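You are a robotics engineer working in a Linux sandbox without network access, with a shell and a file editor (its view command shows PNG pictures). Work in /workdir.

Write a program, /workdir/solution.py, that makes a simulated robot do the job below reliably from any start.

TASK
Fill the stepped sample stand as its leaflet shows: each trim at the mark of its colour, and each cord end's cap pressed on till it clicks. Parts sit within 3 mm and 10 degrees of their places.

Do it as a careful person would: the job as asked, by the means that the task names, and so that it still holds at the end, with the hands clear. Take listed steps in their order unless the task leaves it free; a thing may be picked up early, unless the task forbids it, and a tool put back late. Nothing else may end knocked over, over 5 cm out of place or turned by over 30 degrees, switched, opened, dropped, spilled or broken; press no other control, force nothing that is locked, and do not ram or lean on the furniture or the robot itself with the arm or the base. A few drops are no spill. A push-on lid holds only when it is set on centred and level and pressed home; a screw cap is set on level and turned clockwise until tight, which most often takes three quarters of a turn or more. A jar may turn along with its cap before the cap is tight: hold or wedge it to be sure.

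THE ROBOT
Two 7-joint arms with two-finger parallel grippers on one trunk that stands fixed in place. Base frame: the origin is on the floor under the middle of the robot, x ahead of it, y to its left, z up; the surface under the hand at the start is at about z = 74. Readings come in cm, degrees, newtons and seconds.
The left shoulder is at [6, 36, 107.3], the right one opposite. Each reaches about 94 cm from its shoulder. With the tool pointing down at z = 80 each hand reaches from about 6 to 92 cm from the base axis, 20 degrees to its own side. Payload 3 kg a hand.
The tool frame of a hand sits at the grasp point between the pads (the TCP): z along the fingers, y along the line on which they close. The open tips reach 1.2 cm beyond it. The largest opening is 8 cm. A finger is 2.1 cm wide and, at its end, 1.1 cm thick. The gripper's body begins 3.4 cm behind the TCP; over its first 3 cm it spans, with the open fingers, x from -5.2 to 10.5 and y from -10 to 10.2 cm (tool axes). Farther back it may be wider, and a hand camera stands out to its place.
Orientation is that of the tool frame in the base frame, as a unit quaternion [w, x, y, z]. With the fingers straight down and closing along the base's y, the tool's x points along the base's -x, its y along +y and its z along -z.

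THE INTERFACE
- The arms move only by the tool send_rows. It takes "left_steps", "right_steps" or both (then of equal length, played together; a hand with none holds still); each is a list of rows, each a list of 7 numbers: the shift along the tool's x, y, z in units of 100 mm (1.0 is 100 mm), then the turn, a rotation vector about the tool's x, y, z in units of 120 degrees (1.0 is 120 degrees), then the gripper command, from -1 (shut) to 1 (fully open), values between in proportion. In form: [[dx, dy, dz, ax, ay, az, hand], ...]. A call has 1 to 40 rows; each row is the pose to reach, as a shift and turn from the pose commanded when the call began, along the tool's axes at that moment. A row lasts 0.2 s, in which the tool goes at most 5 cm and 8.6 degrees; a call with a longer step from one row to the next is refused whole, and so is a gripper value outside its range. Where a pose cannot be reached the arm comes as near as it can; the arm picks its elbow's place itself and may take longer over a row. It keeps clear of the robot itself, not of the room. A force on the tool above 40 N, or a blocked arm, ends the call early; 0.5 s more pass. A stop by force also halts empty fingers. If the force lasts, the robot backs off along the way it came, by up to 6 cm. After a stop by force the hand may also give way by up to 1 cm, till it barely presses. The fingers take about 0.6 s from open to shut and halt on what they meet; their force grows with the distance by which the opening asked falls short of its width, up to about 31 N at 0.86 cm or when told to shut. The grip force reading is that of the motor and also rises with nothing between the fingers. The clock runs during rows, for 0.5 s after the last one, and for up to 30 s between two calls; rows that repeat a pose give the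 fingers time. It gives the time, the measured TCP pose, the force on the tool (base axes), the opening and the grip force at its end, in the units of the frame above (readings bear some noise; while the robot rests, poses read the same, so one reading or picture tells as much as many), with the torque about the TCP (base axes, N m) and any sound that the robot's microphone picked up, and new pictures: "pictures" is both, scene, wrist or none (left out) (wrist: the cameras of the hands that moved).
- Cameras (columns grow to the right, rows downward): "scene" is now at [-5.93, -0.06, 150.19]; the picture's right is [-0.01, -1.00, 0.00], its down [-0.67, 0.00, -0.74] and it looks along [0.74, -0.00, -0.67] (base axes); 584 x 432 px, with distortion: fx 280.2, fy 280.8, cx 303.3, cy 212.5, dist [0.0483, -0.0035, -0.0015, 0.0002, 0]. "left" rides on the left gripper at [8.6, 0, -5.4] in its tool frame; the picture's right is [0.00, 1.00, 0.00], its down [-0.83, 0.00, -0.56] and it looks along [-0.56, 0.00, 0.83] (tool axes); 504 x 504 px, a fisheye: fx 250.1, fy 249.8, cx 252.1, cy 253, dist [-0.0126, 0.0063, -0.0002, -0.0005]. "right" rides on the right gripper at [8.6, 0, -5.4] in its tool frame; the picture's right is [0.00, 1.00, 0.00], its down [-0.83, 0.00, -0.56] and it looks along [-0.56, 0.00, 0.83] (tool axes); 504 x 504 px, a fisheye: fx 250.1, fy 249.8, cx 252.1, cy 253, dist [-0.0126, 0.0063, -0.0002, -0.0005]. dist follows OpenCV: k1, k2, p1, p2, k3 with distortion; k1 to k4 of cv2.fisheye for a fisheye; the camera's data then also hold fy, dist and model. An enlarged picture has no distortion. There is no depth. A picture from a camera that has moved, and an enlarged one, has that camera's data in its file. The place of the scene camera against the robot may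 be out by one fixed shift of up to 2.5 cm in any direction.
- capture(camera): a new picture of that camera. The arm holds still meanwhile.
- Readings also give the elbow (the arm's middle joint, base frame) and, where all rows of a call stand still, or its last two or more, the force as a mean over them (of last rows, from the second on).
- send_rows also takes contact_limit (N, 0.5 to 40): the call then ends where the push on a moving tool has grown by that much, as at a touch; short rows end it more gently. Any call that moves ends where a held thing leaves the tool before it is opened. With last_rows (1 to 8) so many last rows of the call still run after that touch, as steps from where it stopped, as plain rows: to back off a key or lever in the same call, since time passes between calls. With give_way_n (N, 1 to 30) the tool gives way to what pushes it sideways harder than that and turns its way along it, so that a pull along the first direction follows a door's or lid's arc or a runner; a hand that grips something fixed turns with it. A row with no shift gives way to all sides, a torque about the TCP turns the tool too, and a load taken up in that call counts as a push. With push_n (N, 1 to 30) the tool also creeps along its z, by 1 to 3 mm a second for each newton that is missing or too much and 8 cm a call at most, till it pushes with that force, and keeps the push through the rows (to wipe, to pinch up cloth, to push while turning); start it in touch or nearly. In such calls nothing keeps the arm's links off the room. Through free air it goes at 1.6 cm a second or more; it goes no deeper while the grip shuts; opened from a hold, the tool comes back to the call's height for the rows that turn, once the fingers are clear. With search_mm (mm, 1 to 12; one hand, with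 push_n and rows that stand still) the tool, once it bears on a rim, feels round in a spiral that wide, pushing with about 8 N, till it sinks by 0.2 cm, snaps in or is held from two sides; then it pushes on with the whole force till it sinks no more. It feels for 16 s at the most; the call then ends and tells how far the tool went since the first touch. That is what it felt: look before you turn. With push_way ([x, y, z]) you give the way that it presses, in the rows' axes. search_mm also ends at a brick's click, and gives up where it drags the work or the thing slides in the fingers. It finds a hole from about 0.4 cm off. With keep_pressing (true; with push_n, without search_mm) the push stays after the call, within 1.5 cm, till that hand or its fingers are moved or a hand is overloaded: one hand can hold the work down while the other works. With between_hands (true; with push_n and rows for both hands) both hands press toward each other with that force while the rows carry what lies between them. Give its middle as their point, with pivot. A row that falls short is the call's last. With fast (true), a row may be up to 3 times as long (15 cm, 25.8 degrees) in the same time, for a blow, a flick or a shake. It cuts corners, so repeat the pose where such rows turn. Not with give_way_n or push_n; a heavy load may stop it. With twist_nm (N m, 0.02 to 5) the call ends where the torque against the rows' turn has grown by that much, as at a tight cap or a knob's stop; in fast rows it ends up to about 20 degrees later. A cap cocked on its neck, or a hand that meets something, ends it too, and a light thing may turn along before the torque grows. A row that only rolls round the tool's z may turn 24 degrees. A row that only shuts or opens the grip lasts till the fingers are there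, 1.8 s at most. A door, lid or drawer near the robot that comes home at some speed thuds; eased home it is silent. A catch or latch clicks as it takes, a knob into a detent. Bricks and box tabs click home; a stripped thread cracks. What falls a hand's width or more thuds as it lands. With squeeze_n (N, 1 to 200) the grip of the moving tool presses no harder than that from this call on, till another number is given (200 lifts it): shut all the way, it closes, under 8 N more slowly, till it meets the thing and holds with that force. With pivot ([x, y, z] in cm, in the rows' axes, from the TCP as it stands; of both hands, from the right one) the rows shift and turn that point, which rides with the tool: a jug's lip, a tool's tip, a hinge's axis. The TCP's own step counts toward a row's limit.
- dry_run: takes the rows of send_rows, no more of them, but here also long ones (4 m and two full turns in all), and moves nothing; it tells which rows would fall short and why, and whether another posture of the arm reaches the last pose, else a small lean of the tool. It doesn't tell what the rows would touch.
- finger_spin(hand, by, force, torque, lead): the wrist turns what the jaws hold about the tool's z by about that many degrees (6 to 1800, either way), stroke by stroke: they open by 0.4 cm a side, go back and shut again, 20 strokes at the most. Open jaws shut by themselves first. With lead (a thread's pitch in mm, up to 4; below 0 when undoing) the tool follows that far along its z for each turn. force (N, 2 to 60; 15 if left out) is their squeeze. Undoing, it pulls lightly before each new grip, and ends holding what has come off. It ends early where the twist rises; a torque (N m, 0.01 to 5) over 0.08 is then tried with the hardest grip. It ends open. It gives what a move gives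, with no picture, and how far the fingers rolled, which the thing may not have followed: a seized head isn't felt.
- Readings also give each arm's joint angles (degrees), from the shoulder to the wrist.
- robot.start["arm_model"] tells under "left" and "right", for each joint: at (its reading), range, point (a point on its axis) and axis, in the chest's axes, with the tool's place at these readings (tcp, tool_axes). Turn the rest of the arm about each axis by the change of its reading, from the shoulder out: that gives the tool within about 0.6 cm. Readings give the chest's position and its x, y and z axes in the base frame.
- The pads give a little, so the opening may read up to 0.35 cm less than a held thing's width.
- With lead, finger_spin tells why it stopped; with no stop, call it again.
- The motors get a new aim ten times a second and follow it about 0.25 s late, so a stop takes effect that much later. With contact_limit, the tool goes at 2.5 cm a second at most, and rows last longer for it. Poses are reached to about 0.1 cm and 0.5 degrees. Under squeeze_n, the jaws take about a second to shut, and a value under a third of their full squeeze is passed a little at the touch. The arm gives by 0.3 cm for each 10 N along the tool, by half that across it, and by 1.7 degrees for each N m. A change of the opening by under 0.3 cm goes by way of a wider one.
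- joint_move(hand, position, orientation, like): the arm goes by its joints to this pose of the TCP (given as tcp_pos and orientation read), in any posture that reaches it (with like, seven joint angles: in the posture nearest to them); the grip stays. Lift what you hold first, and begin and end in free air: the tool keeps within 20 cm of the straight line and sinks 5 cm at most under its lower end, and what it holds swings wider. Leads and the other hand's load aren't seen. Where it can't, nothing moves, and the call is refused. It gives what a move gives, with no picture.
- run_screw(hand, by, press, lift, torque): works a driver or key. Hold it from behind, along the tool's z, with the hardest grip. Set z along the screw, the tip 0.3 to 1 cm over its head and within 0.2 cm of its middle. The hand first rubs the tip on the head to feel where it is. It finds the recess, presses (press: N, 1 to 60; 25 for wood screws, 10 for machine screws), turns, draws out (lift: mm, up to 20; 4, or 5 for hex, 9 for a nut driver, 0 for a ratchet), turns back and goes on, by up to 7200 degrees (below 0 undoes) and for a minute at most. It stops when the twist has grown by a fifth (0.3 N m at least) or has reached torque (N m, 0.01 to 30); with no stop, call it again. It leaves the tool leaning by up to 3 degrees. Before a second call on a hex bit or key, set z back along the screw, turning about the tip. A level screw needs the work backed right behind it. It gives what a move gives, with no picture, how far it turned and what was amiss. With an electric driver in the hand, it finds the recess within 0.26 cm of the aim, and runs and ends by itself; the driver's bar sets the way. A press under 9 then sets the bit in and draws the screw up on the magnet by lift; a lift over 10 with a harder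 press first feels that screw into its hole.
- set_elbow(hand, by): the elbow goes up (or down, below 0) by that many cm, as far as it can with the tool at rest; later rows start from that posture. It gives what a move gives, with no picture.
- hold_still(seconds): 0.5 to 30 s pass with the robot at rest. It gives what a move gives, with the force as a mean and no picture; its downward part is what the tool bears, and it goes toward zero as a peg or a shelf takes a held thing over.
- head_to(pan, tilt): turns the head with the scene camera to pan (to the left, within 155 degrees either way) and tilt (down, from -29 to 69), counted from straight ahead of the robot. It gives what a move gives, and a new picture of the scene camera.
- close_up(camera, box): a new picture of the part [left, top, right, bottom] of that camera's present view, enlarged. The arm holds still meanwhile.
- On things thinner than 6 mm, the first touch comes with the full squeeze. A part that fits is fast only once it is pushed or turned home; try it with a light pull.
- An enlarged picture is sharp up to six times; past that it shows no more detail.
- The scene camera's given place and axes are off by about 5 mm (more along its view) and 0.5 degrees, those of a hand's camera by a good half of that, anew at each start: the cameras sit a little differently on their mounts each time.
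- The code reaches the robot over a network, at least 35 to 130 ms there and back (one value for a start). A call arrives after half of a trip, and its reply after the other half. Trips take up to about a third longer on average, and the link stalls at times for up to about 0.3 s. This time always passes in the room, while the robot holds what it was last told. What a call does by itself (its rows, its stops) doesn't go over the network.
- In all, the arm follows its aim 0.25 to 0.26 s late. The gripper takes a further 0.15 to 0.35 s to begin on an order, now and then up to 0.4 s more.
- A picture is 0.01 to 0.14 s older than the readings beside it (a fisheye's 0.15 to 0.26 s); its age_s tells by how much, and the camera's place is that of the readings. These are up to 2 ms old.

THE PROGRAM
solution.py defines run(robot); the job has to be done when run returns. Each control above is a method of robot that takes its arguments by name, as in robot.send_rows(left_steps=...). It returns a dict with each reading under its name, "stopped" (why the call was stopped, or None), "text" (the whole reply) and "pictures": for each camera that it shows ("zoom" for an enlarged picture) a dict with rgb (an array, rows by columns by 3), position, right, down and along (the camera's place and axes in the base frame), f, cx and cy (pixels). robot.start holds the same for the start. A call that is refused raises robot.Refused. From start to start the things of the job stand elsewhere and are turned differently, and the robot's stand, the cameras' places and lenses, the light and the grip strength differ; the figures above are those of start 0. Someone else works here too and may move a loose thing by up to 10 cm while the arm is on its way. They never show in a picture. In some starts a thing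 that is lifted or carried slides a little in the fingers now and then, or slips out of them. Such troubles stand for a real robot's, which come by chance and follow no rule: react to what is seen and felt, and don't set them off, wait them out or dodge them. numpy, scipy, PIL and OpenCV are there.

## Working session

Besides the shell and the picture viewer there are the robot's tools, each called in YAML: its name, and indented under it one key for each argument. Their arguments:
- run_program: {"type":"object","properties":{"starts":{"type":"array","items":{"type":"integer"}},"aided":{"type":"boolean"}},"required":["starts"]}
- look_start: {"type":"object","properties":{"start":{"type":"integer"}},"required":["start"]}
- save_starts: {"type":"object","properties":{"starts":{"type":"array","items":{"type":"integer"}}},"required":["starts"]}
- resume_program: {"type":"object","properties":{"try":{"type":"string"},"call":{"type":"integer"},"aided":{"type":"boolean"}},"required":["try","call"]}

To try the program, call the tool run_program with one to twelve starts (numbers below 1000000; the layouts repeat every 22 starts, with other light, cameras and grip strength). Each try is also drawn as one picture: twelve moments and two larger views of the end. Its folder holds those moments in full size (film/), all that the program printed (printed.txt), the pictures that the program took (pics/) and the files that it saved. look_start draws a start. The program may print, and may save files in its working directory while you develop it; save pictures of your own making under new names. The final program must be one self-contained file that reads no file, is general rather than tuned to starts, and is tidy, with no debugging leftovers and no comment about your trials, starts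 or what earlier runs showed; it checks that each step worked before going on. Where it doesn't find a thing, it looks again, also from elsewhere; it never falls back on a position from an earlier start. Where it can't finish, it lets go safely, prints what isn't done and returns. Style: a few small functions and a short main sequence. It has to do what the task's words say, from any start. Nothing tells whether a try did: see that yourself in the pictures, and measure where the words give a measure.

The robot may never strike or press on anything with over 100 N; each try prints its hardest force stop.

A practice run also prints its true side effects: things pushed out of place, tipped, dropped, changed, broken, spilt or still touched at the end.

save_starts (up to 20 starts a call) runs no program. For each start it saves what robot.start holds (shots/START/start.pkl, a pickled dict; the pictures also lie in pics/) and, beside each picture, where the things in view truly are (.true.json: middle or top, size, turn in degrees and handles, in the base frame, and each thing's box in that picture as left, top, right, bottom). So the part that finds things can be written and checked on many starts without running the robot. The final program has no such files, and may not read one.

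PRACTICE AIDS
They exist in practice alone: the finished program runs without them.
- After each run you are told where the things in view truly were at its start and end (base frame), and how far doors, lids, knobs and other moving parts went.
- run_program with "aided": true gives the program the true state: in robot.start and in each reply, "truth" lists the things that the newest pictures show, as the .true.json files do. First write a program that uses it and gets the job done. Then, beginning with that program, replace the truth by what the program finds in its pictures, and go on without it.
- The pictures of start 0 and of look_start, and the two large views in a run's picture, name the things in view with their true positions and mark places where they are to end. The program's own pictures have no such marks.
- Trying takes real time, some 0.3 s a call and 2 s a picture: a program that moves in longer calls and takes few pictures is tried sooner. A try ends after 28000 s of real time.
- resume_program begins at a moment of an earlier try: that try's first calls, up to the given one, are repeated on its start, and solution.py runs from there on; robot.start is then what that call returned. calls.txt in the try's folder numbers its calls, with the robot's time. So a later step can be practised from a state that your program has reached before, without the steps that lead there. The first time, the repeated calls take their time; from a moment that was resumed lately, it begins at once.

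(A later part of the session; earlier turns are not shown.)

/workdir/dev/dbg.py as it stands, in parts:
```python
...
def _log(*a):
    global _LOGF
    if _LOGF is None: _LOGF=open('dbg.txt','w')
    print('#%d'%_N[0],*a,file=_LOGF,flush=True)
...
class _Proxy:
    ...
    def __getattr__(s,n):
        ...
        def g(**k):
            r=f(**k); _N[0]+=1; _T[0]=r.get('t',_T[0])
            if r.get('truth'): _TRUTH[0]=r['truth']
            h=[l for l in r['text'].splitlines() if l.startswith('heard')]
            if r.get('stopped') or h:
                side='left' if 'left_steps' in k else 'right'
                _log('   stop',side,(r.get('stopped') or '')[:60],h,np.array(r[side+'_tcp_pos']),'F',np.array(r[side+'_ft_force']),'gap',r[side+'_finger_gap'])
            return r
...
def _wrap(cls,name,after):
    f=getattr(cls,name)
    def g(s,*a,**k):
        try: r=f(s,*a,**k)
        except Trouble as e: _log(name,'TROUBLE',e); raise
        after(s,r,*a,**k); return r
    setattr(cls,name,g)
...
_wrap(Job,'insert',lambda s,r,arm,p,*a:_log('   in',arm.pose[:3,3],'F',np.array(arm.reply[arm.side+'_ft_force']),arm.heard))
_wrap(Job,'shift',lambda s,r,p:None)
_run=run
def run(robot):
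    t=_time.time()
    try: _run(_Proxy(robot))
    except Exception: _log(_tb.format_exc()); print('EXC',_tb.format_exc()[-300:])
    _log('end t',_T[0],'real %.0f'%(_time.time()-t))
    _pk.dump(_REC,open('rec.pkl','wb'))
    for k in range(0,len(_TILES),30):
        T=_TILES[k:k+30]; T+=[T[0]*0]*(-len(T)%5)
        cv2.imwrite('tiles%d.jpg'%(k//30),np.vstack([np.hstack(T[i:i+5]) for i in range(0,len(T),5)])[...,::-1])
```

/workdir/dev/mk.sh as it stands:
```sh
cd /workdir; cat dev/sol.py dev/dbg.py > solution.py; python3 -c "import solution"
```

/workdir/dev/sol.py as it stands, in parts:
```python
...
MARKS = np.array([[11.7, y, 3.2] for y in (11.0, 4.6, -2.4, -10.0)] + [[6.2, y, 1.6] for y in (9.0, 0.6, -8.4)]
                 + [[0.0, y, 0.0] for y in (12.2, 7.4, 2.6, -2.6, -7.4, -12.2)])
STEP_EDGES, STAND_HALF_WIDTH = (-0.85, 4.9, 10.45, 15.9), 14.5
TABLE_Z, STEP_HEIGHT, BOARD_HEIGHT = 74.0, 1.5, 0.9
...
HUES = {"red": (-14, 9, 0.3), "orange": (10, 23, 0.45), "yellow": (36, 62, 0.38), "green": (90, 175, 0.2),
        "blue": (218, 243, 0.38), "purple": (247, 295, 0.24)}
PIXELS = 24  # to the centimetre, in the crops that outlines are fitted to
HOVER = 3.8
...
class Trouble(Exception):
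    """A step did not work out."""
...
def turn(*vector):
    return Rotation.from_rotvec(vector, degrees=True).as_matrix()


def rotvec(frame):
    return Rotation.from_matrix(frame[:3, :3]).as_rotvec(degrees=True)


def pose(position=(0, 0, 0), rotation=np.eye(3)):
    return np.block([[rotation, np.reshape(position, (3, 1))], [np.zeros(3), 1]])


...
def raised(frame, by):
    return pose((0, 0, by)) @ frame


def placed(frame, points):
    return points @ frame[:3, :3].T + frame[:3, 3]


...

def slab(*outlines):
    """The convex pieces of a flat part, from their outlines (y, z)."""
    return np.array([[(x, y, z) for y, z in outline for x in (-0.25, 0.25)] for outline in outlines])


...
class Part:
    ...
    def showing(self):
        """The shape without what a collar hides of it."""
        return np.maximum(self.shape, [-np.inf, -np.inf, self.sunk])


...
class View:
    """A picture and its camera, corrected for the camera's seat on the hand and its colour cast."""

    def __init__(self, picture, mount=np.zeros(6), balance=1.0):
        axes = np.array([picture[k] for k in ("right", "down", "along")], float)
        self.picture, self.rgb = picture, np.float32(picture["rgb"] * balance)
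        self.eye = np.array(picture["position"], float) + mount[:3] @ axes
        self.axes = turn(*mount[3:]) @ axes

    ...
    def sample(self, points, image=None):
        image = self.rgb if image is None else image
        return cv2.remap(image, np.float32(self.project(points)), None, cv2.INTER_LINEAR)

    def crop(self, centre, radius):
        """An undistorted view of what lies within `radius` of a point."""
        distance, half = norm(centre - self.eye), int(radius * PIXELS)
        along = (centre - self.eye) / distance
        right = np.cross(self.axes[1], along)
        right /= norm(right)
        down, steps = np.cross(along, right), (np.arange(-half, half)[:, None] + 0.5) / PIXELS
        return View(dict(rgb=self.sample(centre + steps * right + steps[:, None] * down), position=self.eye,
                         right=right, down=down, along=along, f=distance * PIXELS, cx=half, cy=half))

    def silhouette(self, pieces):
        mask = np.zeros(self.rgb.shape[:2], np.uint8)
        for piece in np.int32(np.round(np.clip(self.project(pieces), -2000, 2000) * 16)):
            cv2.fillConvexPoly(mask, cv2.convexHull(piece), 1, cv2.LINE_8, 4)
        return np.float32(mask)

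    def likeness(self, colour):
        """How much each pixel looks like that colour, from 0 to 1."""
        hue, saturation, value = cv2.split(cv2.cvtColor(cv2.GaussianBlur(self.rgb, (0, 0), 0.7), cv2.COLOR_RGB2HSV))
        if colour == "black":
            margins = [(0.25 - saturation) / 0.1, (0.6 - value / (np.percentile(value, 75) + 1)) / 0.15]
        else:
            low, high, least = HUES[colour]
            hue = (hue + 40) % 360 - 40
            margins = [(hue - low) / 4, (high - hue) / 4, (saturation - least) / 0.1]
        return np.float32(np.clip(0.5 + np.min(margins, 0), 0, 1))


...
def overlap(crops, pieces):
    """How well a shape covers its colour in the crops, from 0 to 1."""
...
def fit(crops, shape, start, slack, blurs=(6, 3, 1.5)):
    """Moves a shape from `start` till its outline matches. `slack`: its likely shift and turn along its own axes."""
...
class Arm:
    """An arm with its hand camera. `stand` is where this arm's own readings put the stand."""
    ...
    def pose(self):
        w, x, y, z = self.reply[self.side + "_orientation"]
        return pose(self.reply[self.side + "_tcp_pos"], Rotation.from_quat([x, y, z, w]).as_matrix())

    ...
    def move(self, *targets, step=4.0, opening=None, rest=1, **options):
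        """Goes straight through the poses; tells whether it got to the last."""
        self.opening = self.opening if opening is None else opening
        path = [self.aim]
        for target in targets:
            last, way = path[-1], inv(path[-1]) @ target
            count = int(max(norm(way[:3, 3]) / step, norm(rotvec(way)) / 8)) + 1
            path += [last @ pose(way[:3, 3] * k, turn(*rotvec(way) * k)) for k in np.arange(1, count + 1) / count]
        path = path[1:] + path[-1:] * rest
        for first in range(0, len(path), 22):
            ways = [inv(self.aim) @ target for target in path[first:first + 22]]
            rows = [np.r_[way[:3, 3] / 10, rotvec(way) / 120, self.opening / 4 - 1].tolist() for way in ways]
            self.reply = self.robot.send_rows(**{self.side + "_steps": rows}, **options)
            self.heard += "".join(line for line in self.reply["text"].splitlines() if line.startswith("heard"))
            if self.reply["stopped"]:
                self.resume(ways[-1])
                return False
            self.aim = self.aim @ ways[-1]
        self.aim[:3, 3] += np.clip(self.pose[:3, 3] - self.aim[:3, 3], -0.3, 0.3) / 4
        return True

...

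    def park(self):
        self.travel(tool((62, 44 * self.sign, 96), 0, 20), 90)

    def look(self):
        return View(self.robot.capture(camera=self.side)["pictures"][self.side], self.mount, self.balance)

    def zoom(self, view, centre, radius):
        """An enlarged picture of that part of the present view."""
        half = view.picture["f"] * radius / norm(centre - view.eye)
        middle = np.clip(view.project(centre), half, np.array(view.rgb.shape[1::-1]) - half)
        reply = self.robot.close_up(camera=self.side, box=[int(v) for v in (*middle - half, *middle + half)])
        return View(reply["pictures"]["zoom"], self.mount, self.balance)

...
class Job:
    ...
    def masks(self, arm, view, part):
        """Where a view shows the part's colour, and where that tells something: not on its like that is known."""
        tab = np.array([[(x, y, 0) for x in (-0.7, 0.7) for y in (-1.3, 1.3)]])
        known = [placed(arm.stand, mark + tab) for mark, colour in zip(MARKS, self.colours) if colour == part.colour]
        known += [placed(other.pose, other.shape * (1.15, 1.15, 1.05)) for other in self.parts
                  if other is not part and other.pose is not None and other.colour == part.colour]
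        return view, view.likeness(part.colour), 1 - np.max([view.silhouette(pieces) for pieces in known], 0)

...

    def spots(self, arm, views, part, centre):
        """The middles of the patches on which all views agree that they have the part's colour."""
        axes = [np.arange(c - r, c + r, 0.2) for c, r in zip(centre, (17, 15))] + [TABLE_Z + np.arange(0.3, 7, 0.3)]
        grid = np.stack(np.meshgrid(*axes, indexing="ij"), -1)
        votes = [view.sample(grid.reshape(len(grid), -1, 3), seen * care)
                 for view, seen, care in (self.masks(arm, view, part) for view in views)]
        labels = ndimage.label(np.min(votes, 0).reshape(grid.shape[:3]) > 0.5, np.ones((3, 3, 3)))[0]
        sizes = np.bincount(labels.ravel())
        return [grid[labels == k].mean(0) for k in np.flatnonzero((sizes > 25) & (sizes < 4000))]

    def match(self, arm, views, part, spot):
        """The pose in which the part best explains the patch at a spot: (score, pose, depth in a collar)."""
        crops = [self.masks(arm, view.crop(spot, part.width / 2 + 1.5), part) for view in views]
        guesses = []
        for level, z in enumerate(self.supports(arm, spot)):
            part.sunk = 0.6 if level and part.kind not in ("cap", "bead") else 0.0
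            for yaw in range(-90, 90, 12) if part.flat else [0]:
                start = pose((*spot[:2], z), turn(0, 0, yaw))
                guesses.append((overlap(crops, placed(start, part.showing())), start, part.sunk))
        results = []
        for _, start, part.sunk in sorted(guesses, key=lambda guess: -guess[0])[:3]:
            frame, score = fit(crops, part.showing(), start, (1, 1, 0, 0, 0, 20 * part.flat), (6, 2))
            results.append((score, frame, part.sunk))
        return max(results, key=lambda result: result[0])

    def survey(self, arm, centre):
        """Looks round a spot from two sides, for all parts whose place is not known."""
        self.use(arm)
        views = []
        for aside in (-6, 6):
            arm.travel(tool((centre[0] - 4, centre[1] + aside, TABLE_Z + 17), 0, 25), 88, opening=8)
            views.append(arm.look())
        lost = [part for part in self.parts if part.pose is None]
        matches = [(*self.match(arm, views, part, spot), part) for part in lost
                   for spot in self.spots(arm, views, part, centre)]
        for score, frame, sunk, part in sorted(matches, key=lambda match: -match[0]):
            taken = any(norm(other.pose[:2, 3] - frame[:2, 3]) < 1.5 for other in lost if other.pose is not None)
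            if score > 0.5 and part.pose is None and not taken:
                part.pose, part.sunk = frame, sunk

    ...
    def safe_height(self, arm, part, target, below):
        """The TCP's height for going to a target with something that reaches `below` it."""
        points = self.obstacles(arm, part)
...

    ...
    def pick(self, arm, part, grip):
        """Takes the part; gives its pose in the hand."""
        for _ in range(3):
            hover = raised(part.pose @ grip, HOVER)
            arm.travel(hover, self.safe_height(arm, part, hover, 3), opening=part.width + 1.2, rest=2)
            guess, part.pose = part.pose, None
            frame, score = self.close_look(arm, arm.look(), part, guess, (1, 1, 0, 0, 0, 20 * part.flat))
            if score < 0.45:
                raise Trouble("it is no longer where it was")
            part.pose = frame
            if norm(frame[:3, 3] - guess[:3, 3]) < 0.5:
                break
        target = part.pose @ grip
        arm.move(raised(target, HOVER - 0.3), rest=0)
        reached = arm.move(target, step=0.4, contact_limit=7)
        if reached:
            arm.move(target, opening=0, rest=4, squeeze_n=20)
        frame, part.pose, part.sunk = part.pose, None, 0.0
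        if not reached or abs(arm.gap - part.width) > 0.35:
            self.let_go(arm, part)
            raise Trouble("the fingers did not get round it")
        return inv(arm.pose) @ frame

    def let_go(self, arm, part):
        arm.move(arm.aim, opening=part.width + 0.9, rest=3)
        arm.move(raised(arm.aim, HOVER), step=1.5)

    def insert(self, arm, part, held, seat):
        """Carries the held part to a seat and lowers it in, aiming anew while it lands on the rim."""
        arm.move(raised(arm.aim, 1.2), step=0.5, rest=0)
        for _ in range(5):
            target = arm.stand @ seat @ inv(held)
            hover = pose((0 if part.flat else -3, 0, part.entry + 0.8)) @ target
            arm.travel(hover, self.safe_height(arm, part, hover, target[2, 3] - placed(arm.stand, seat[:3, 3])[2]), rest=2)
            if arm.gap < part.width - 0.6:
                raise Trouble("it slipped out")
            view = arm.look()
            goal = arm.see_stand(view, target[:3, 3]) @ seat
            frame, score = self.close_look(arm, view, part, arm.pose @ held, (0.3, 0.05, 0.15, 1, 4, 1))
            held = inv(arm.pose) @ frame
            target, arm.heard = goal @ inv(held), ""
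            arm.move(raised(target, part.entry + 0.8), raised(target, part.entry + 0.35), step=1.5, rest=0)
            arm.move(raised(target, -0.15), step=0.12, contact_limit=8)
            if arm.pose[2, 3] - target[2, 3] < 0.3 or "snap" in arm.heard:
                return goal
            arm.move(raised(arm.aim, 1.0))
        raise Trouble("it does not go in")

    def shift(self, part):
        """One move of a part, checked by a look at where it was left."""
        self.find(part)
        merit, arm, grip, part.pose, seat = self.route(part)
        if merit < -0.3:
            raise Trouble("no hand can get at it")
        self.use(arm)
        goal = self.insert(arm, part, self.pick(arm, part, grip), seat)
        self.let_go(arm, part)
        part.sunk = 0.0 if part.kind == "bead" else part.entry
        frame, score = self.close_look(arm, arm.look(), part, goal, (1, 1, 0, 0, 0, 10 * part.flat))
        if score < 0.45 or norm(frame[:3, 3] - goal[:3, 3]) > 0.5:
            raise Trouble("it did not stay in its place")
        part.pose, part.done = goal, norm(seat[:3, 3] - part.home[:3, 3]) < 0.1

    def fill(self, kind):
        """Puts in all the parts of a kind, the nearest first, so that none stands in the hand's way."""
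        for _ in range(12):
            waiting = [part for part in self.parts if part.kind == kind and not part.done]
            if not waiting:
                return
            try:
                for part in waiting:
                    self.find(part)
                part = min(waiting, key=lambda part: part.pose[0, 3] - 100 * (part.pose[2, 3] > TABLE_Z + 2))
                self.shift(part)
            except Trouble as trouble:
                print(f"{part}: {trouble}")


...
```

```bash
cd /workdir; rm -f /tmp/v.png; python3 - <<'E'
import pickle,cv2,numpy as np
R=pickle.load(open('runs/010_start0/rec.pkl','rb'))
T=[r['pic']['rgb'] for r in R if r['colour']=='black'][:3]
T=[cv2.resize(t,(450,450),interpolation=cv2.INTER_CUBIC) for t in T]
g=[np.uint8(255*(t/255.)**0.6) for t in T]
cv2.imwrite('/tmp/v.png',np.hstack(g)[...,::-1])
for t in T[:2]:
    print([tuple(t[y,225].tolist()) for y in range(130,330,10)])
print([tuple(T[1][250,x].tolist()) for x in range(0,225,15)])
E
grep -n "passed i" -A3 runs/010_start0/dbg.txt | head -3; grep -h "passed" -r runs/010_start0/*.txt | head -3 | cut -c1-400
```

```text
[(65, 47, 28), (45, 30, 17), (70, 47, 26), (88, 62, 35), (82, 59, 35), (35, 34, 36), (37, 37, 36), (33, 31, 31), (14, 10, 8), (42, 30, 16), (37, 29, 22), (40, 31, 25), (60, 59, 62), (59, 59, 61), (58, 58, 60), (82, 69, 54), (109, 85, 58), (115, 89, 61), (121, 93, 62), (55, 65, 78)]
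[(20, 20, 18), (18, 17, 16), (22, 22, 22), (43, 42, 41), (47, 46, 46), (39, 37, 38), (33, 33, 33), (49, 48, 48), (35, 34, 36), (45, 44, 45), (41, 42, 43), (38, 39, 37), (39, 39, 38), (51, 51, 52), (44, 45, 45), (43, 42, 42), (43, 43, 43), (94, 93, 93), (33, 32, 30), (34, 35, 35)]
[(164, 162, 158), (46, 44, 44), (63, 62, 61), (74, 72, 73), (82, 82, 82), (87, 86, 86), (55, 54, 54), (107, 107, 107), (20, 19, 20), (23, 22, 23), (39, 39, 38), (35, 34, 33), (39, 37, 36), (40, 40, 39), (40, 41, 39)]
31:#107    stop left stopped in row 4 (left hand): the force on the tool passed i [] [87.41 12.77 80.52] F [-3.4  0.2  2.8] gap 2.96
32-#110    stand [0.48 0.74 0.47]
33-#111    held black D-ring sc 0.55 d [1.14 0.05 0.3 ] [  0.4 -10.4   0.4] at [89.98 13.04 80.68] gap 2.96
#107    stop left stopped in row 4 (left hand): the force on the tool passed i [] [87.41 12.77 80.52] F [-3.4  0.2  2.8] gap 2.96
```

View /tmp/v.png

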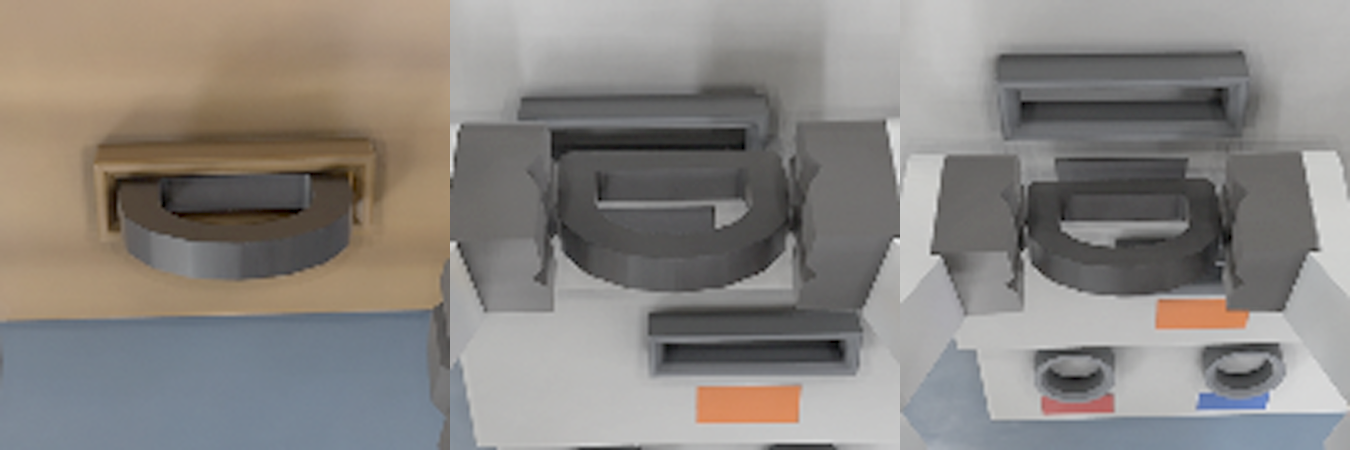

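```bash
cd /workdir && cat > dev/ed.py <<'E'
class Ed:
    def __init__(s,f='/workdir/dev/sol.py'): s.f=f; s.t=open(f).read()
    def rep(s,a,b):
        assert s.t.count(a)==1,(s.t.count(a),a); s.t=s.t.replace(a,b)
    def between(s,a,b,new):
        assert s.t.count(a)==1,(s.t.count(a),a); i=s.t.index(a); j=s.t.index(b,i+1) if b else len(s.t); s.t=s.t[:i]+new+s.t[j:]
    def save(s): open(s.f,'w').write(s.t)
E
python3 - <<'E'
import sys; sys.path.insert(0,'dev')
from ed import Ed
e=Ed()
e.rep('''"blue": (218, 243, 0.38), "purple": (247, 295, 0.24)}''','''"blue": (218, 243, 0.38), "purple": (247, 295, 0.24)}
WOOD = (22, 37, 0.22)''')
e.rep('''def slab(*outlines):''','''def block(low, high):
    return np.stack(np.meshgrid(*zip(low, high)), -1).reshape(1, 8, 3)


def slab(*outlines):''')
e.rep('''balance=1.0):
        axes''','''balance=1.0, fingers=None):
        axes''')
e.rep('''self.picture, self.rgb = picture, np.float32(picture["rgb"] * balance)''','''self.picture, self.rgb, self.fingers = picture, np.float32(picture["rgb"] * balance), fingers''')
e.rep('''cx=half, cy=half))''','''cx=half, cy=half),
                    fingers=self.fingers)''')
e.between('''        hue, saturation, value = cv2.split(cv2.cvtColor(cv2.Gauss''','''        return np.float32(np.clip(0.5''','''        rgb = cv2.GaussianBlur(self.rgb, (0, 0), 0.7)
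        hue, saturation, value = cv2.split(cv2.cvtColor(rgb, cv2.COLOR_RGB2HSV))
        if colour == "black":
            (red, green, blue), usual = cv2.split(rgb), np.percentile(value, 60) + 1
            margins = [(0.72 - value / usual) / 0.15, (0.17 - (red - blue) / usual) / 0.06,
                       (0.14 - (blue - red) / (value + 5)) / 0.06, (0.3 - abs(2 * green - red - blue) / (value + 5)) / 0.1]
        else:
            low, high, least = HUES.get(colour, WOOD)
            hue = (hue + 40) % 360 - 40
            margins = [(hue - low) / 4, (high - hue) / 4, (saturation - least) / 0.1]
''')
e.between('''        for first in range(0, len(path), 22):''','''    def park(self):''','''        return all(self.send(path[first:first + 22], options) for first in range(0, len(path), 22))

    def send(self, path, options):
        """Plays the poses as rows, and keeps track of the pose that the arm is left aiming at."""
        ways = [inv(self.aim) @ target for target in path]
        rows = [np.r_[way[:3, 3] / 10, rotvec(way) / 120, self.opening / 4 - 1].round(6).tolist() for way in ways]
        self.reply = self.robot.send_rows(**{self.side + "_steps": rows}, **options)
        self.heard += "".join(line for line in self.reply["text"].splitlines() if line.startswith("heard"))
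        stopped = self.reply["stopped"]
        error = inv(path[-1]) @ self.pose
        if stopped:
            level = np.abs(rotvec(inv(self.aim) @ self.pose)).max() < 1 and norm(rotvec(ways[-1])) < 0.5
            self.aim = pose(self.pose[:3, 3], (self.aim if level else self.pose)[:3, :3])
        else:
            share = 1 if norm(error[:3, 3]) > 0.4 or norm(rotvec(error)) > 1 else 0.25
            self.aim = path[-1] @ pose(error[:3, 3] * share, turn(*rotvec(error) * share))
        return not stopped

    def grip(self, opening):
        self.move(self.aim, opening=opening, rest=2, squeeze_n=20)

    def travel(self, target, height, **options):
        """Goes to a pose, keeping the TCP at that height or over it on the way."""
        ends = [raised(end, max(height - end[2, 3], 0)) for end in (self.aim, target)]
        for path in ([*ends, target], [target], [target]):
            if not self.move(*path, **options):
                raise Trouble(self.reply["stopped"])
            if norm(self.aim[:3, 3] - target[:3, 3]) < 0.4:
                return
        raise Trouble("out of reach")

''')
e.between('''    def look(self):''','''    def zoom(''','''    def view(self, picture):
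        a = self.gap / 2
        fingers = np.vstack([block((-1.2, side * (a - 0.1), -1), (1.2, side * (a + 1.5), 1.35)) for side in (-1, 1)])
        return View(picture, self.mount, self.balance, placed(self.pose, fingers))

    def look(self):
        return self.view(self.robot.capture(camera=self.side)["pictures"][self.side])

''')
e.rep('''return View(reply["pictures"]["zoom"], self.mount, self.balance)''','''return self.view(reply["pictures"]["zoom"])''')
e.between('''        tab = np.array(''','''    def spots(''','''        known = [view.fingers] + [placed(arm.stand, mark + block((-0.7, -1.3, 0), (0.7, 1.3, 0)))
                                  for mark, colour in zip(MARKS, self.colours) if colour == part.colour]
        for other in self.parts:
            if other is not part and other.pose is not None and other.colour == part.colour:
                known.append(placed(other.pose, other.shape * (1.15, 1.15, 1.05)))
            if part.colour == "black" and other.kind != "cap":
                size = np.ptp(other.shape, axis=(0, 1)) / 2 * (1, 1, 0) + 0.5 * other.flat
                known.append(placed(arm.stand @ other.home, block(-size * (1, 1, 0), size + (0, 0, 0.3))))
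        return view, view.likeness(part.colour), 1 - np.max([view.silhouette(pieces) for pieces in known], 0)

    def support(self, arm, views, spot):
        """The height on which a thing at that spot rests, and whether that is a board's."""
        x, y, _ = placed(inv(arm.stand), spot)
        step, top = np.searchsorted(STEP_EDGES, x), arm.stand[2, 3]
        if 1 <= step <= 3 and abs(y) < STAND_HALF_WIDTH:
            return top + 1.6 * (step - 1), False
        board, t = top - STEP_HEIGHT + BOARD_HEIGHT, np.linspace(0, 2 * np.pi, 40)
        around = np.c_[spot[0] + 1.8 * np.cos(t), spot[1] + 1.8 * np.sin(t), board + 0 * t][None]
        wooden = np.mean([view.sample(around, view.likeness("wood")) for view in views]) > 0.3
        return (board if wooden else top - STEP_HEIGHT), wooden

''')
e.between('''        guesses = []
''','''    def survey(''','''        z, wooden = self.support(arm, views, spot)
        part.sunk = 0.6 if wooden and part.kind not in ("cap", "bead") else 0.0
        guesses = [pose((*spot[:2], z), turn(0, 0, yaw)) for yaw in (range(-90, 90, 12) if part.flat else [0])]
        start = max(guesses, key=lambda guess: overlap(crops, placed(guess, part.showing())))
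        frame, score = fit(crops, part.showing(), start, (1, 1, 0, 0, 0, 20 * part.flat), (6, 2))
        return score, frame, part.sunk

''')
e.rep("arm.move(target, step=0.4, contact_limit=7)","arm.move(target, step=0.3, contact_limit=7)")
e.rep("arm.move(target, opening=0, rest=4, squeeze_n=20)","arm.grip(0)")
e.rep("arm.move(arm.aim, opening=part.width + 0.9, rest=3)","arm.grip(part.width + 0.9)")
e.between('''            hover = pose((0 if part.flat''','''            if arm.gap <''','''            below = target[2, 3] - (arm.stand @ seat)[2, 3]
            aside = np.copysign(STAND_HALF_WIDTH + 3, seat[1, 3]) - seat[1, 3] if part.colour == "black" else 0
            hover = pose(arm.stand[:3, :3] @ (0 if part.flat else -3, aside, part.entry + 0.8)) @ target
            arm.travel(hover, self.safe_height(arm, part, hover, below), rest=2)
''')
e.rep('''            held = inv(arm.pose) @ frame
            target, arm''','''            if score > 0.6:
                held = inv(arm.pose) @ frame
            target, arm''')
e.rep('''        part.sunk = 0.0 if part.kind == "bead" else part.entry
''','''        arm.move(pose((-8, 0, 2)) @ arm.aim, rest=2)
        part.sunk = 0.0 if part.kind == "bead" else part.entry
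''')
e.rep('''if part.kind == kind and not part.done]''','''if part.kind == kind and not part.done
                       and (kind != "cap" or self.parts[self.parts.index(part) - 3].done)]''')
e.save()
d=Ed('dev/dbg.py')
d.rep("_wrap(Job,'shift',lambda s,r,p:None)","""_wrap(Job,'shift',lambda s,r,p:None)
_wrap(Arm,'grip',lambda s,r,o:_log('   grip',s.gap,s.pose[:3,3],'F',np.array(s.reply[s.side+'_ft_force'])) if o==0 else None)
_send=Arm.send
def _s(s,path,options):
    r=_send(s,path,options); e=inv(path[-1])@s.pose
    if r and (norm(e[:3,3])>0.3 or norm(rotvec(e))>0.8): _log('   OFF',s.side,s.pose[:3,3]-path[-1][:3,3],rotvec(e))
    return r
Arm.send=_s
_TR=[0]; _MAXTR=3
class _Abort(BaseException): pass
def _ti(s,*a):
    Exception.__init__(s,*a); _TR[0]+=1
    if _TR[0]>_MAXTR: _log('ABORT at',*a); raise _Abort()
Trouble.__init__=_ti""")
d.rep("    except Exception: _log","    except _Abort: print('abort')\n    except Exception: _log")
d.rep("(r.get('stopped') or '')[:60]","(r.get('stopped') or '').replace('the force on the tool','F').replace('the commanded pose','cmd')[11:130]")
d.save()
E
sh dev/mk.sh
```

```text
(no output)
```

run_program:
  starts: [0,3]

```text
start 0: the program ran to its end; ended at 308 s after 192 calls; force stops 0; side effects: none; picture: runs/011_start0/film.png
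truly, at the start (base frame, cm): d-ring middle [67.8, 25.7, 76.2], turned -69.0 degrees; d-ring middle [74.7, 36.5, 76.3], turned -69.0 degrees; d-ring middle [82.3, 31.3, 76.4], turned -69.0 degrees; d-ring middle [65.0, 32.8, 76.6], turned -69.0 degrees; strap slider middle [77.5, 29.4, 76.3], turned -69.0 degrees; strap slider middle [69.9, 34.6, 76.3], turned -69.0 degrees; strap slider middle [79.6, 38.4, 76.3], turned -69.0 degrees; cord end bell middle [80.9, -34.7, 76.2], turned -106.0 degrees; cord end bell middle [83.7, -24.7, 76.2], turned -106.0 degrees; cord end bell middle [82.3, -29.7, 76.2], turned -106.0 degrees; cord bead middle [67.4, -11.2, 75.1], turned -85.0 degrees; cord bead middle [67.9, -3.3, 75.1], turned -69.0 degrees; cord bead middle [64.3, 1.5, 75.1], turned -128.0 degrees; cord end cap middle [76.2, -27.9, 75.8], turned -106.0 degrees; cord end cap middle [74.7, -32.9, 75.8], turned -106.0 degrees; cord end cap middle [77.6, -22.9, 75.8], turned -106.0 degrees
truly, at the end (base frame, cm): d-ring middle [88.7, 12.7, 80.1], turned -90.0 degrees; d-ring middle [88.7, 6.3, 80.2], turned -90.0 degrees; d-ring middle [83.2, 2.4, 78.7], turned -90.0 degrees; d-ring middle [88.7, -8.3, 80.5], turned -90.0 degrees; strap slider middle [77.5, 29.5, 76.3], turned -69.0 degrees; strap slider middle [69.9, 34.7, 76.3], turned -69.0 degrees; strap slider middle [79.6, 38.5, 76.3], turned -69.0 degrees; cord end bell middle [80.9, -34.7, 76.2], turned -106.0 degrees; cord end bell middle [83.7, -24.7, 76.2], turned -106.0 degrees; cord end bell middle [82.3, -29.7, 76.2], turned -106.0 degrees; cord bead middle [67.4, -11.2, 75.1], turned -85.0 degrees; cord bead middle [67.9, -3.3, 75.1], turned -69.0 degrees; cord bead middle [64.3, 1.5, 75.1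], turned -128.0 degrees; cord end cap middle [76.2, -27.9, 75.8], turned -106.0 degrees; cord end cap middle [74.7, -32.9, 75.8], turned -106.0 degrees; cord end cap middle [77.6, -22.9, 75.8], turned -106.0 degrees
green D-ring: the fingers did not get round it
black D-ring: it did not stay in its place
red D-ring: the fingers did not get round it
abort

start 3: the program ran to its end; ended at 178 s after 108 calls; force stops 0; side effects: none; picture: runs/011_start3/film.png
truly, at the start (base frame, cm): d-ring middle [69.3, 34.7, 76.2], turned -120.0 degrees; d-ring middle [82.1, 36.0, 76.3], turned -120.0 degrees; d-ring middle [82.7, 26.9, 76.4], turned -120.0 degrees; d-ring middle [73.1, 41.3, 76.6], turned -120.0 degrees; strap slider middle [78.2, 29.5, 76.3], turned -120.0 degrees; strap slider middle [77.6, 38.7, 76.3], turned -120.0 degrees; strap slider middle [86.6, 33.4, 76.3], turned -120.0 degrees; cord end bell middle [82.2, -36.1, 76.2], turned -113.0 degrees; cord end bell middle [86.3, -26.5, 76.2], turned -113.0 degrees; cord end bell middle [84.3, -31.3, 76.2], turned -113.0 degrees; cord bead middle [65.4, -5.3, 75.1], turned -78.0 degrees; cord bead middle [67.3, 15.7, 75.1], turned -115.0 degrees; cord bead middle [66.1, -0.7, 75.1], turned -65.0 degrees; cord end cap middle [78.4, -28.8, 75.8], turned -113.0 degrees; cord end cap middle [76.3, -33.6, 75.8], turned -113.0 degrees; cord end cap middle [80.4, -24.0, 75.8], turned -113.0 degrees
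truly, at the end (base frame, cm): d-ring middle [87.6, 12.8, 79.5], turned -90.0 degrees; d-ring middle [82.1, 36.1, 76.3], turned -120.0 degrees; d-ring middle [82.8, 26.9, 76.4], turned -120.0 degrees; d-ring middle [73.2, 41.3, 76.6], turned -120.0 degrees; strap slider middle [78.3, 29.5, 76.3], turned -120.0 degrees; strap slider middle [77.6, 38.7, 76.3], turned -120.0 degrees; strap slider middle [86.6, 33.4, 76.3], turned -120.0 degrees; cord end bell middle [82.2, -36.1, 76.2], turned -113.0 degrees; cord end bell middle [86.3, -26.5, 76.2], turned -113.0 degrees; cord end bell middle [84.3, -31.3, 76.2], turned -113.0 degrees; cord bead middle [65.4, -5.3, 75.1], turned -78.0 degrees; cord bead middle [67.3, 15.7, 75.1], turned -115.0 degrees; cord bead middle [66.1, -0.7, 75.1], turned -65.0 degrees; cord end cap middle [78.4, -28.8, 75.8], turned -113.0 degrees; cord end cap middle [76.3, -33.6, 75.8], turned -113.0 degrees; cord end cap middle [80.4, -24.0, 75.8], turned -113.0 degrees
black D-ring: the fingers did not get round it
black D-ring: it did not stay in its place
black D-ring: it is not to be seen
abort
```

```bash
cd /workdir/runs; grep -v survey 011_start0/dbg.txt | cut -c1-190; echo; grep -v survey 011_start3/dbg.txt | cut -c1-190; rm -f /tmp/v.png; python3 -c "
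import cv2,numpy as np
cv2.imwrite('/tmp/v.png',np.vstack([cv2.imread(f'011_start{s}/tiles0.jpg') for s in (0,3)]))"
```

```text
#14 cal right [ 0.07 -0.33 -0.65  0.26  0.55  0.16] [75.1   1.78 75.46] -0.04
#15    OFF right [0.23 0.19 0.1 ] [0.34 0.04 0.06]
#27 cal left [-0.07 -0.5  -0.04 -0.05  0.17 -0.19] [74.98  1.82 75.48] 0.06
#30    OFF left [0.2  0.3  0.04] [-0.02  0.07  0.11]
#31 route green D-ring 0.84 left pitch 48 from [65.05 32.82 74.88] 22 to [ 8.2 -8.4  1.6] 0 t 51.2
#34    look green D-ring sc 0.82 d [-0.01  0.03  0.  ] [ 0.   0.  -0.7] at [65.03 32.85 74.88] gap 6.18
#37    grip 4.9 [64.87 32.64 77.25] F [0.  0.4 0.1]
#40    stand [-0.   -0.    0.02]
#41    held green D-ring sc 0.93 d [-0.08 -0.    0.  ] [ 0.   1.8 -0.5] at [82.95 -6.47 78.54] gap 4.9
#43    in [82.98 -6.64 79.49] F [-1.8  5.3  3.8] 
#48    look green D-ring sc 0.89 d [-0.   -0.03  0.  ] [0.  0.  0.1] at [83.18 -6.61 77.1 ] gap 5.91
#48 route green D-ring 0.92 right pitch 36 from [83.19 -6.57 77.1 ] 0 to [ 13.7 -10.    3.2] 0 t 82.9
#49    OFF left [ 0.13 -0.26  0.08] [-0.04 -0.08  0.23]
#52    look green D-ring sc 0.94 d [ 0.16 -0.11  0.  ] [0.  0.  0.2] at [83.35 -6.68 77.1 ] gap 6.2
#55    grip 5.6 [83.5  -6.64 79.44] F [0.5 1.9 0.3]
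#57 shift TROUBLE the fingers did not get round it
#63    OFF left [-0.22 -0.16 -0.13] [ 0.11 -0.04  0.02]
#66 route green D-ring 0.90 right pitch 38 from [83.34 -6.59 77.08] 3 to [ 13.7 -10.    3.2] 0 t 117.4
#67    OFF left [ 0.11  0.4  -0.04] [0.07 0.04 0.25]
#71    look green D-ring sc 0.85 d [-0.11 -0.06  0.  ] [ 0.   0.  -3.4] at [83.23 -6.66 77.08] gap 6.23
#74    grip 4.92 [83.32 -6.64 79.52] F [ 0.7 -0.5  3.2]
#77    stand [-0.02 -0.02 -0.02]
#78    held green D-ring sc 0.92 d [ 0.03  0.   -0.15] [ 0.1 -1.   0.5] at [88.85 -8.09 79.99] gap 4.92
#80    in [88.8  -8.28 81.13] F [0.5 1.1 1.7] 
#85    look green D-ring sc 0.96 d [-0.01 -0.04  0.  ] [ 0.  0. -0.] at [88.76 -8.29 78.63] gap 5.94
#85 route black D-ring 0.94 left pitch 28 from [67.84 25.81 74.88] 18 to [13.7 11.   3.2] 0 t 146.8
#87    OFF left [-0.02 -0.42  0.2 ] [-0.09 -0.   -0.05]
#90    look black D-ring sc 0.84 d [-0.01 -0.07  0.  ] [0.  0.  1.8] at [67.85 25.74 74.88] gap 4.18
#93    grip 2.93 [68.15 25.98 77.16] F [ 0.3 -0.1  0.6]
#96    stand [ 0.03 -0.04  0.03]
#97    held black D-ring sc 0.86 d [-0.12  0.08 -0.17] [0.3 0.3 1.1] at [88.4  19.55 79.84] gap 2.93
#99    stop left row 10 (left hand): F changed by as much as was asked; cmd now lies on the row's line, as far along as the tool got [] [89.22 12.82 81.67] F [-0.4  0.1  0.2] gap 2.93
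#102    stand [ 0.05 -0.03  0.06]
#103    held black D-ring sc 0.88 d [-0.09  0.03 -0.11] [-0.1  0.6  0.3] at [88.62 19.34 80.28] gap 2.93
#105    stop left row 12 (left hand): F changed by as much as was asked; cmd now lies on the row's line, as far along as the tool got [] [89.26 12.82 81.57] F [-2.5  0.3  0.2] gap 2.93
#105    in [89.26 12.82 81.57] F [-2.5  0.3  0.2] 
#108    OFF left [-0.04  0.28  0.11] [-0.1   0.27  0.02]
#110    look black D-ring sc 0.00 d [0. 0. 0.] [0. 0. 0.] at [88.72 12.8  78.75] gap 3.95
#110 shift TROUBLE it did not stay in its place
#111    OFF left [-0.17 -0.24 -0.07] [0.09 0.29 0.14]
#113    OFF left [ 0.11 -0.3   0.03] [-0.02  0.18  0.11]
#119    OFF left [-0.03 -0.1  -0.38] [-0.34 -0.19 -0.06]
#120    OFF right [-0.37 -0.04  0.09] [ 0.19 -0.04 -0.31]
#122    OFF right [-0.07 -0.18  0.3 ] [ 0.19 -0.04 -0.31]
#123 route red D-ring 0.89 left pitch 38 from [74.69 36.63 74.88] 20 to [13.7  4.6  3.2] 0 t 206.3
#127    look red D-ring sc 0.73 d [0.06 0.03 0.  ] [0.  0.  1.3] at [74.74 36.68 74.88] gap 4.7
#130    grip 4.13 [74.9  36.63 77.16] F [-0.9 -0.3 -0.4]
#132 shift TROUBLE the fingers did not get round it
#133    OFF left [ 0.23  0.04 -0.21] [ 0.25  0.07 -0.06]
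#136 route red D-ring 0.89 left pitch 38 from [74.72 36.65 74.88] 20 to [13.7  4.6  3.2] 0 t 229.8
#137    OFF left [-0.06  0.33 -0.05] [-0.16  0.26  0.17]
#139    look red D-ring sc 0.72 d [0.04 0.01 0.  ] [0.  0.  1.5] at [74.75 36.67 74.88] gap 4.7
#142    grip 3.45 [74.81 36.61 77.45] F [ 0.3 -0.3 -0.6]
#145    stand [ 0.06 -0.04  0.06]
#146    held red D-ring sc 0.93 d [ 0.06 -0.01 -0.01] [-0.1 -0.7 -0.1] at [88.64  6.21 80.35] gap 3.44
#148    in [88.77  6.37 81.36] F [ 0.  -0.9  1.8] 
#153    look red D-ring sc 0.96 d [-0.09  0.01  0.  ] [0.  0.  0.1] at [88.65  6.4  78.74] gap 4.39
#153 route blue D-ring 0.26 left pitch 36 from [82.27 31.41 74.88] 22 to [8.2 0.6 1.6] 0 t 252.4
#156    look blue D-ring sc 0.82 d [ 0.05 -0.03  0.  ] [ 0.   0.  -0.2] at [82.33 31.4  74.88] gap 5.42
#159    grip 4.11 [82.51 31.44 77.4 ] F [-0.2 -0.3 -0.9]
#161    OFF left [-0.26 -0.19 -0.27] [-0.    0.18 -0.03]
#163    stand [ 0.02 -0.04  0.04]
#164    held blue D-ring sc 0.81 d [-0.12  0.02 -0.13] [ 0.9  1.  -0.4] at [83.15  2.57 78.57] gap 4.11
#165    OFF left [0.24 0.21 0.06] [-0.01 -0.08 -0.2 ]
#166    stop left row 12 (left hand): F changed by as much as was asked; cmd now lies on the row's line, as far along as the tool got [] [83.75  2.43 80.34] F [-0.6  0.3  0.1] gap 4.11
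#169    stand [ 0.02 -0.05 -0.  ]
#170    held blue D-ring sc 0.86 d [-0.11  0.01 -0.18] [-0.2 -0.7  0.1] at [83.13  2.24 78.21] gap 4.11
#172    stop left row 12 (left hand): F changed by as much as was asked; cmd now lies on the row's line, as far along as the tool got [] [83.68  2.36 80.34] F [-0.6  0.   0.9] gap 4.11
#175    stand [ 0.02 -0.06  0.02]
#176    held blue D-ring sc 0.84 d [ 0.   -0.01  0.03] [ 0.3  0.7 -0.4] at [83.19  2.34 78.45] gap 4.11
#178    in [83.52  2.43 79.67] F [-2.4  0.3  0.3] 
#183    look blue D-ring sc 0.89 d [-0.06  0.08  0.  ] [0.  0.  0.2] at [83.14  2.44 77.11] gap 5.12
#183 route blue D-ring 0.26 right pitch 52 from [83.2   2.37 77.11] 0 to [13.7 -2.4  3.2] 0 t 290.1
#184    OFF left [-0.17 -0.27  0.02] [-0.07  0.17 -0.25]
#187    look blue D-ring sc 0.83 d [ 0.05 -0.01  0.  ] [0.  0.  0.2] at [83.25  2.36 77.11] gap 5.39
#190    grip 4.82 [83.1   2.34 79.29] F [1.6 3.3 1. ]
#192 ABORT at the fingers did not get round it
#192 end t 307.9 real 370

#14 cal right [-0.26  0.09  0.04  0.08 -0.   -0.07] [75.13  1.73 75.38] -0.11
#27 cal left [ 0.08  0.02  0.36  0.06  0.15 -0.1 ] [75.07  1.81 75.43] 0.10
#31 route black D-ring 0.92 left pitch 28 from [69.36 34.7  74.83] -29 to [13.7 11.   3.2] 0 t 51.4
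#34    look black D-ring sc 0.91 d [ 0.01 -0.04  0.  ] [ 0.   0.  -0.4] at [69.35 34.66 74.83] gap 4.19
#37    grip 3.63 [69.71 34.56 77.06] F [ 0.2  0.  -0.3]
#39 shift TROUBLE the fingers did not get round it
#43 route black D-ring 0.92 left pitch 28 from [69.43 34.8  74.83] -31 to [13.7 11.   3.2] 0 t 75.7
#46    look black D-ring sc 0.93 d [ 0.04 -0.09  0.  ] [0.  0.  1.6] at [69.41 34.71 74.83] gap 4.17
#49    grip 2.95 [69.62 34.54 77.23] F [-0.3  0.7 -0.2]
#52    stand [ 0.05 -0.03 -0.04]
#53    held black D-ring sc 0.88 d [-0.16 -0.05 -0.18] [-0.1 -0.1 -0.2] at [88.54 19.46 79.89] gap 2.95
#55    stop left row 12 (left hand): F changed by as much as was asked; cmd now lies on the row's line, as far along as the tool got [] [89.4  12.81 81.69] F [-0.4  0.   0.6] gap 2.95
#58    stand [ 0.05 -0.04  0.  ]
#59    held black D-ring sc 0.90 d [-0.13 -0.02 -0.14] [ 0.1 -1.3 -0.1] at [88.63 19.44 79.94] gap 2.95
#61    OFF left [ 0.06 -0.12  0.5 ] [-0.07  0.45 -0.04]
#62    OFF left [-0.04  0.04 -0.55] [ 0.   -0.25  0.  ]
#64    stand [ 0.06 -0.04  0.01]
#65    held black D-ring sc 0.89 d [-0.03 -0.01 -0.12] [-0.1 -0.4 -0.2] at [88.7  19.39 80.1 ] gap 2.95
#67    OFF left [0.09 0.04 0.37] [-0.07 -0.05 -0.02]
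#67    in [89.56 12.87 81.68] F [0.  0.7 4. ] 
#72    look black D-ring sc 0.00 d [0. 0. 0.] [0. 0. 0.] at [88.81 12.79 78.64] gap 3.9
#72 shift TROUBLE it did not stay in its place
#82    OFF right [ 0.24  0.07 -0.2 ] [-0.   -0.18  0.  ]
#86    OFF right [ 0.25 -0.2  -0.05] [-0.   -0.18  0.  ]
#91    OFF left [ 0.16 -0.33  0.16] [ 0.22 -0.18  0.05]
#101    OFF right [0.31 0.06 0.07] [ 0.05  0.18 -0.22]
#108 ABORT at it is not to be seen
#108 end t 177.4 real 223
```

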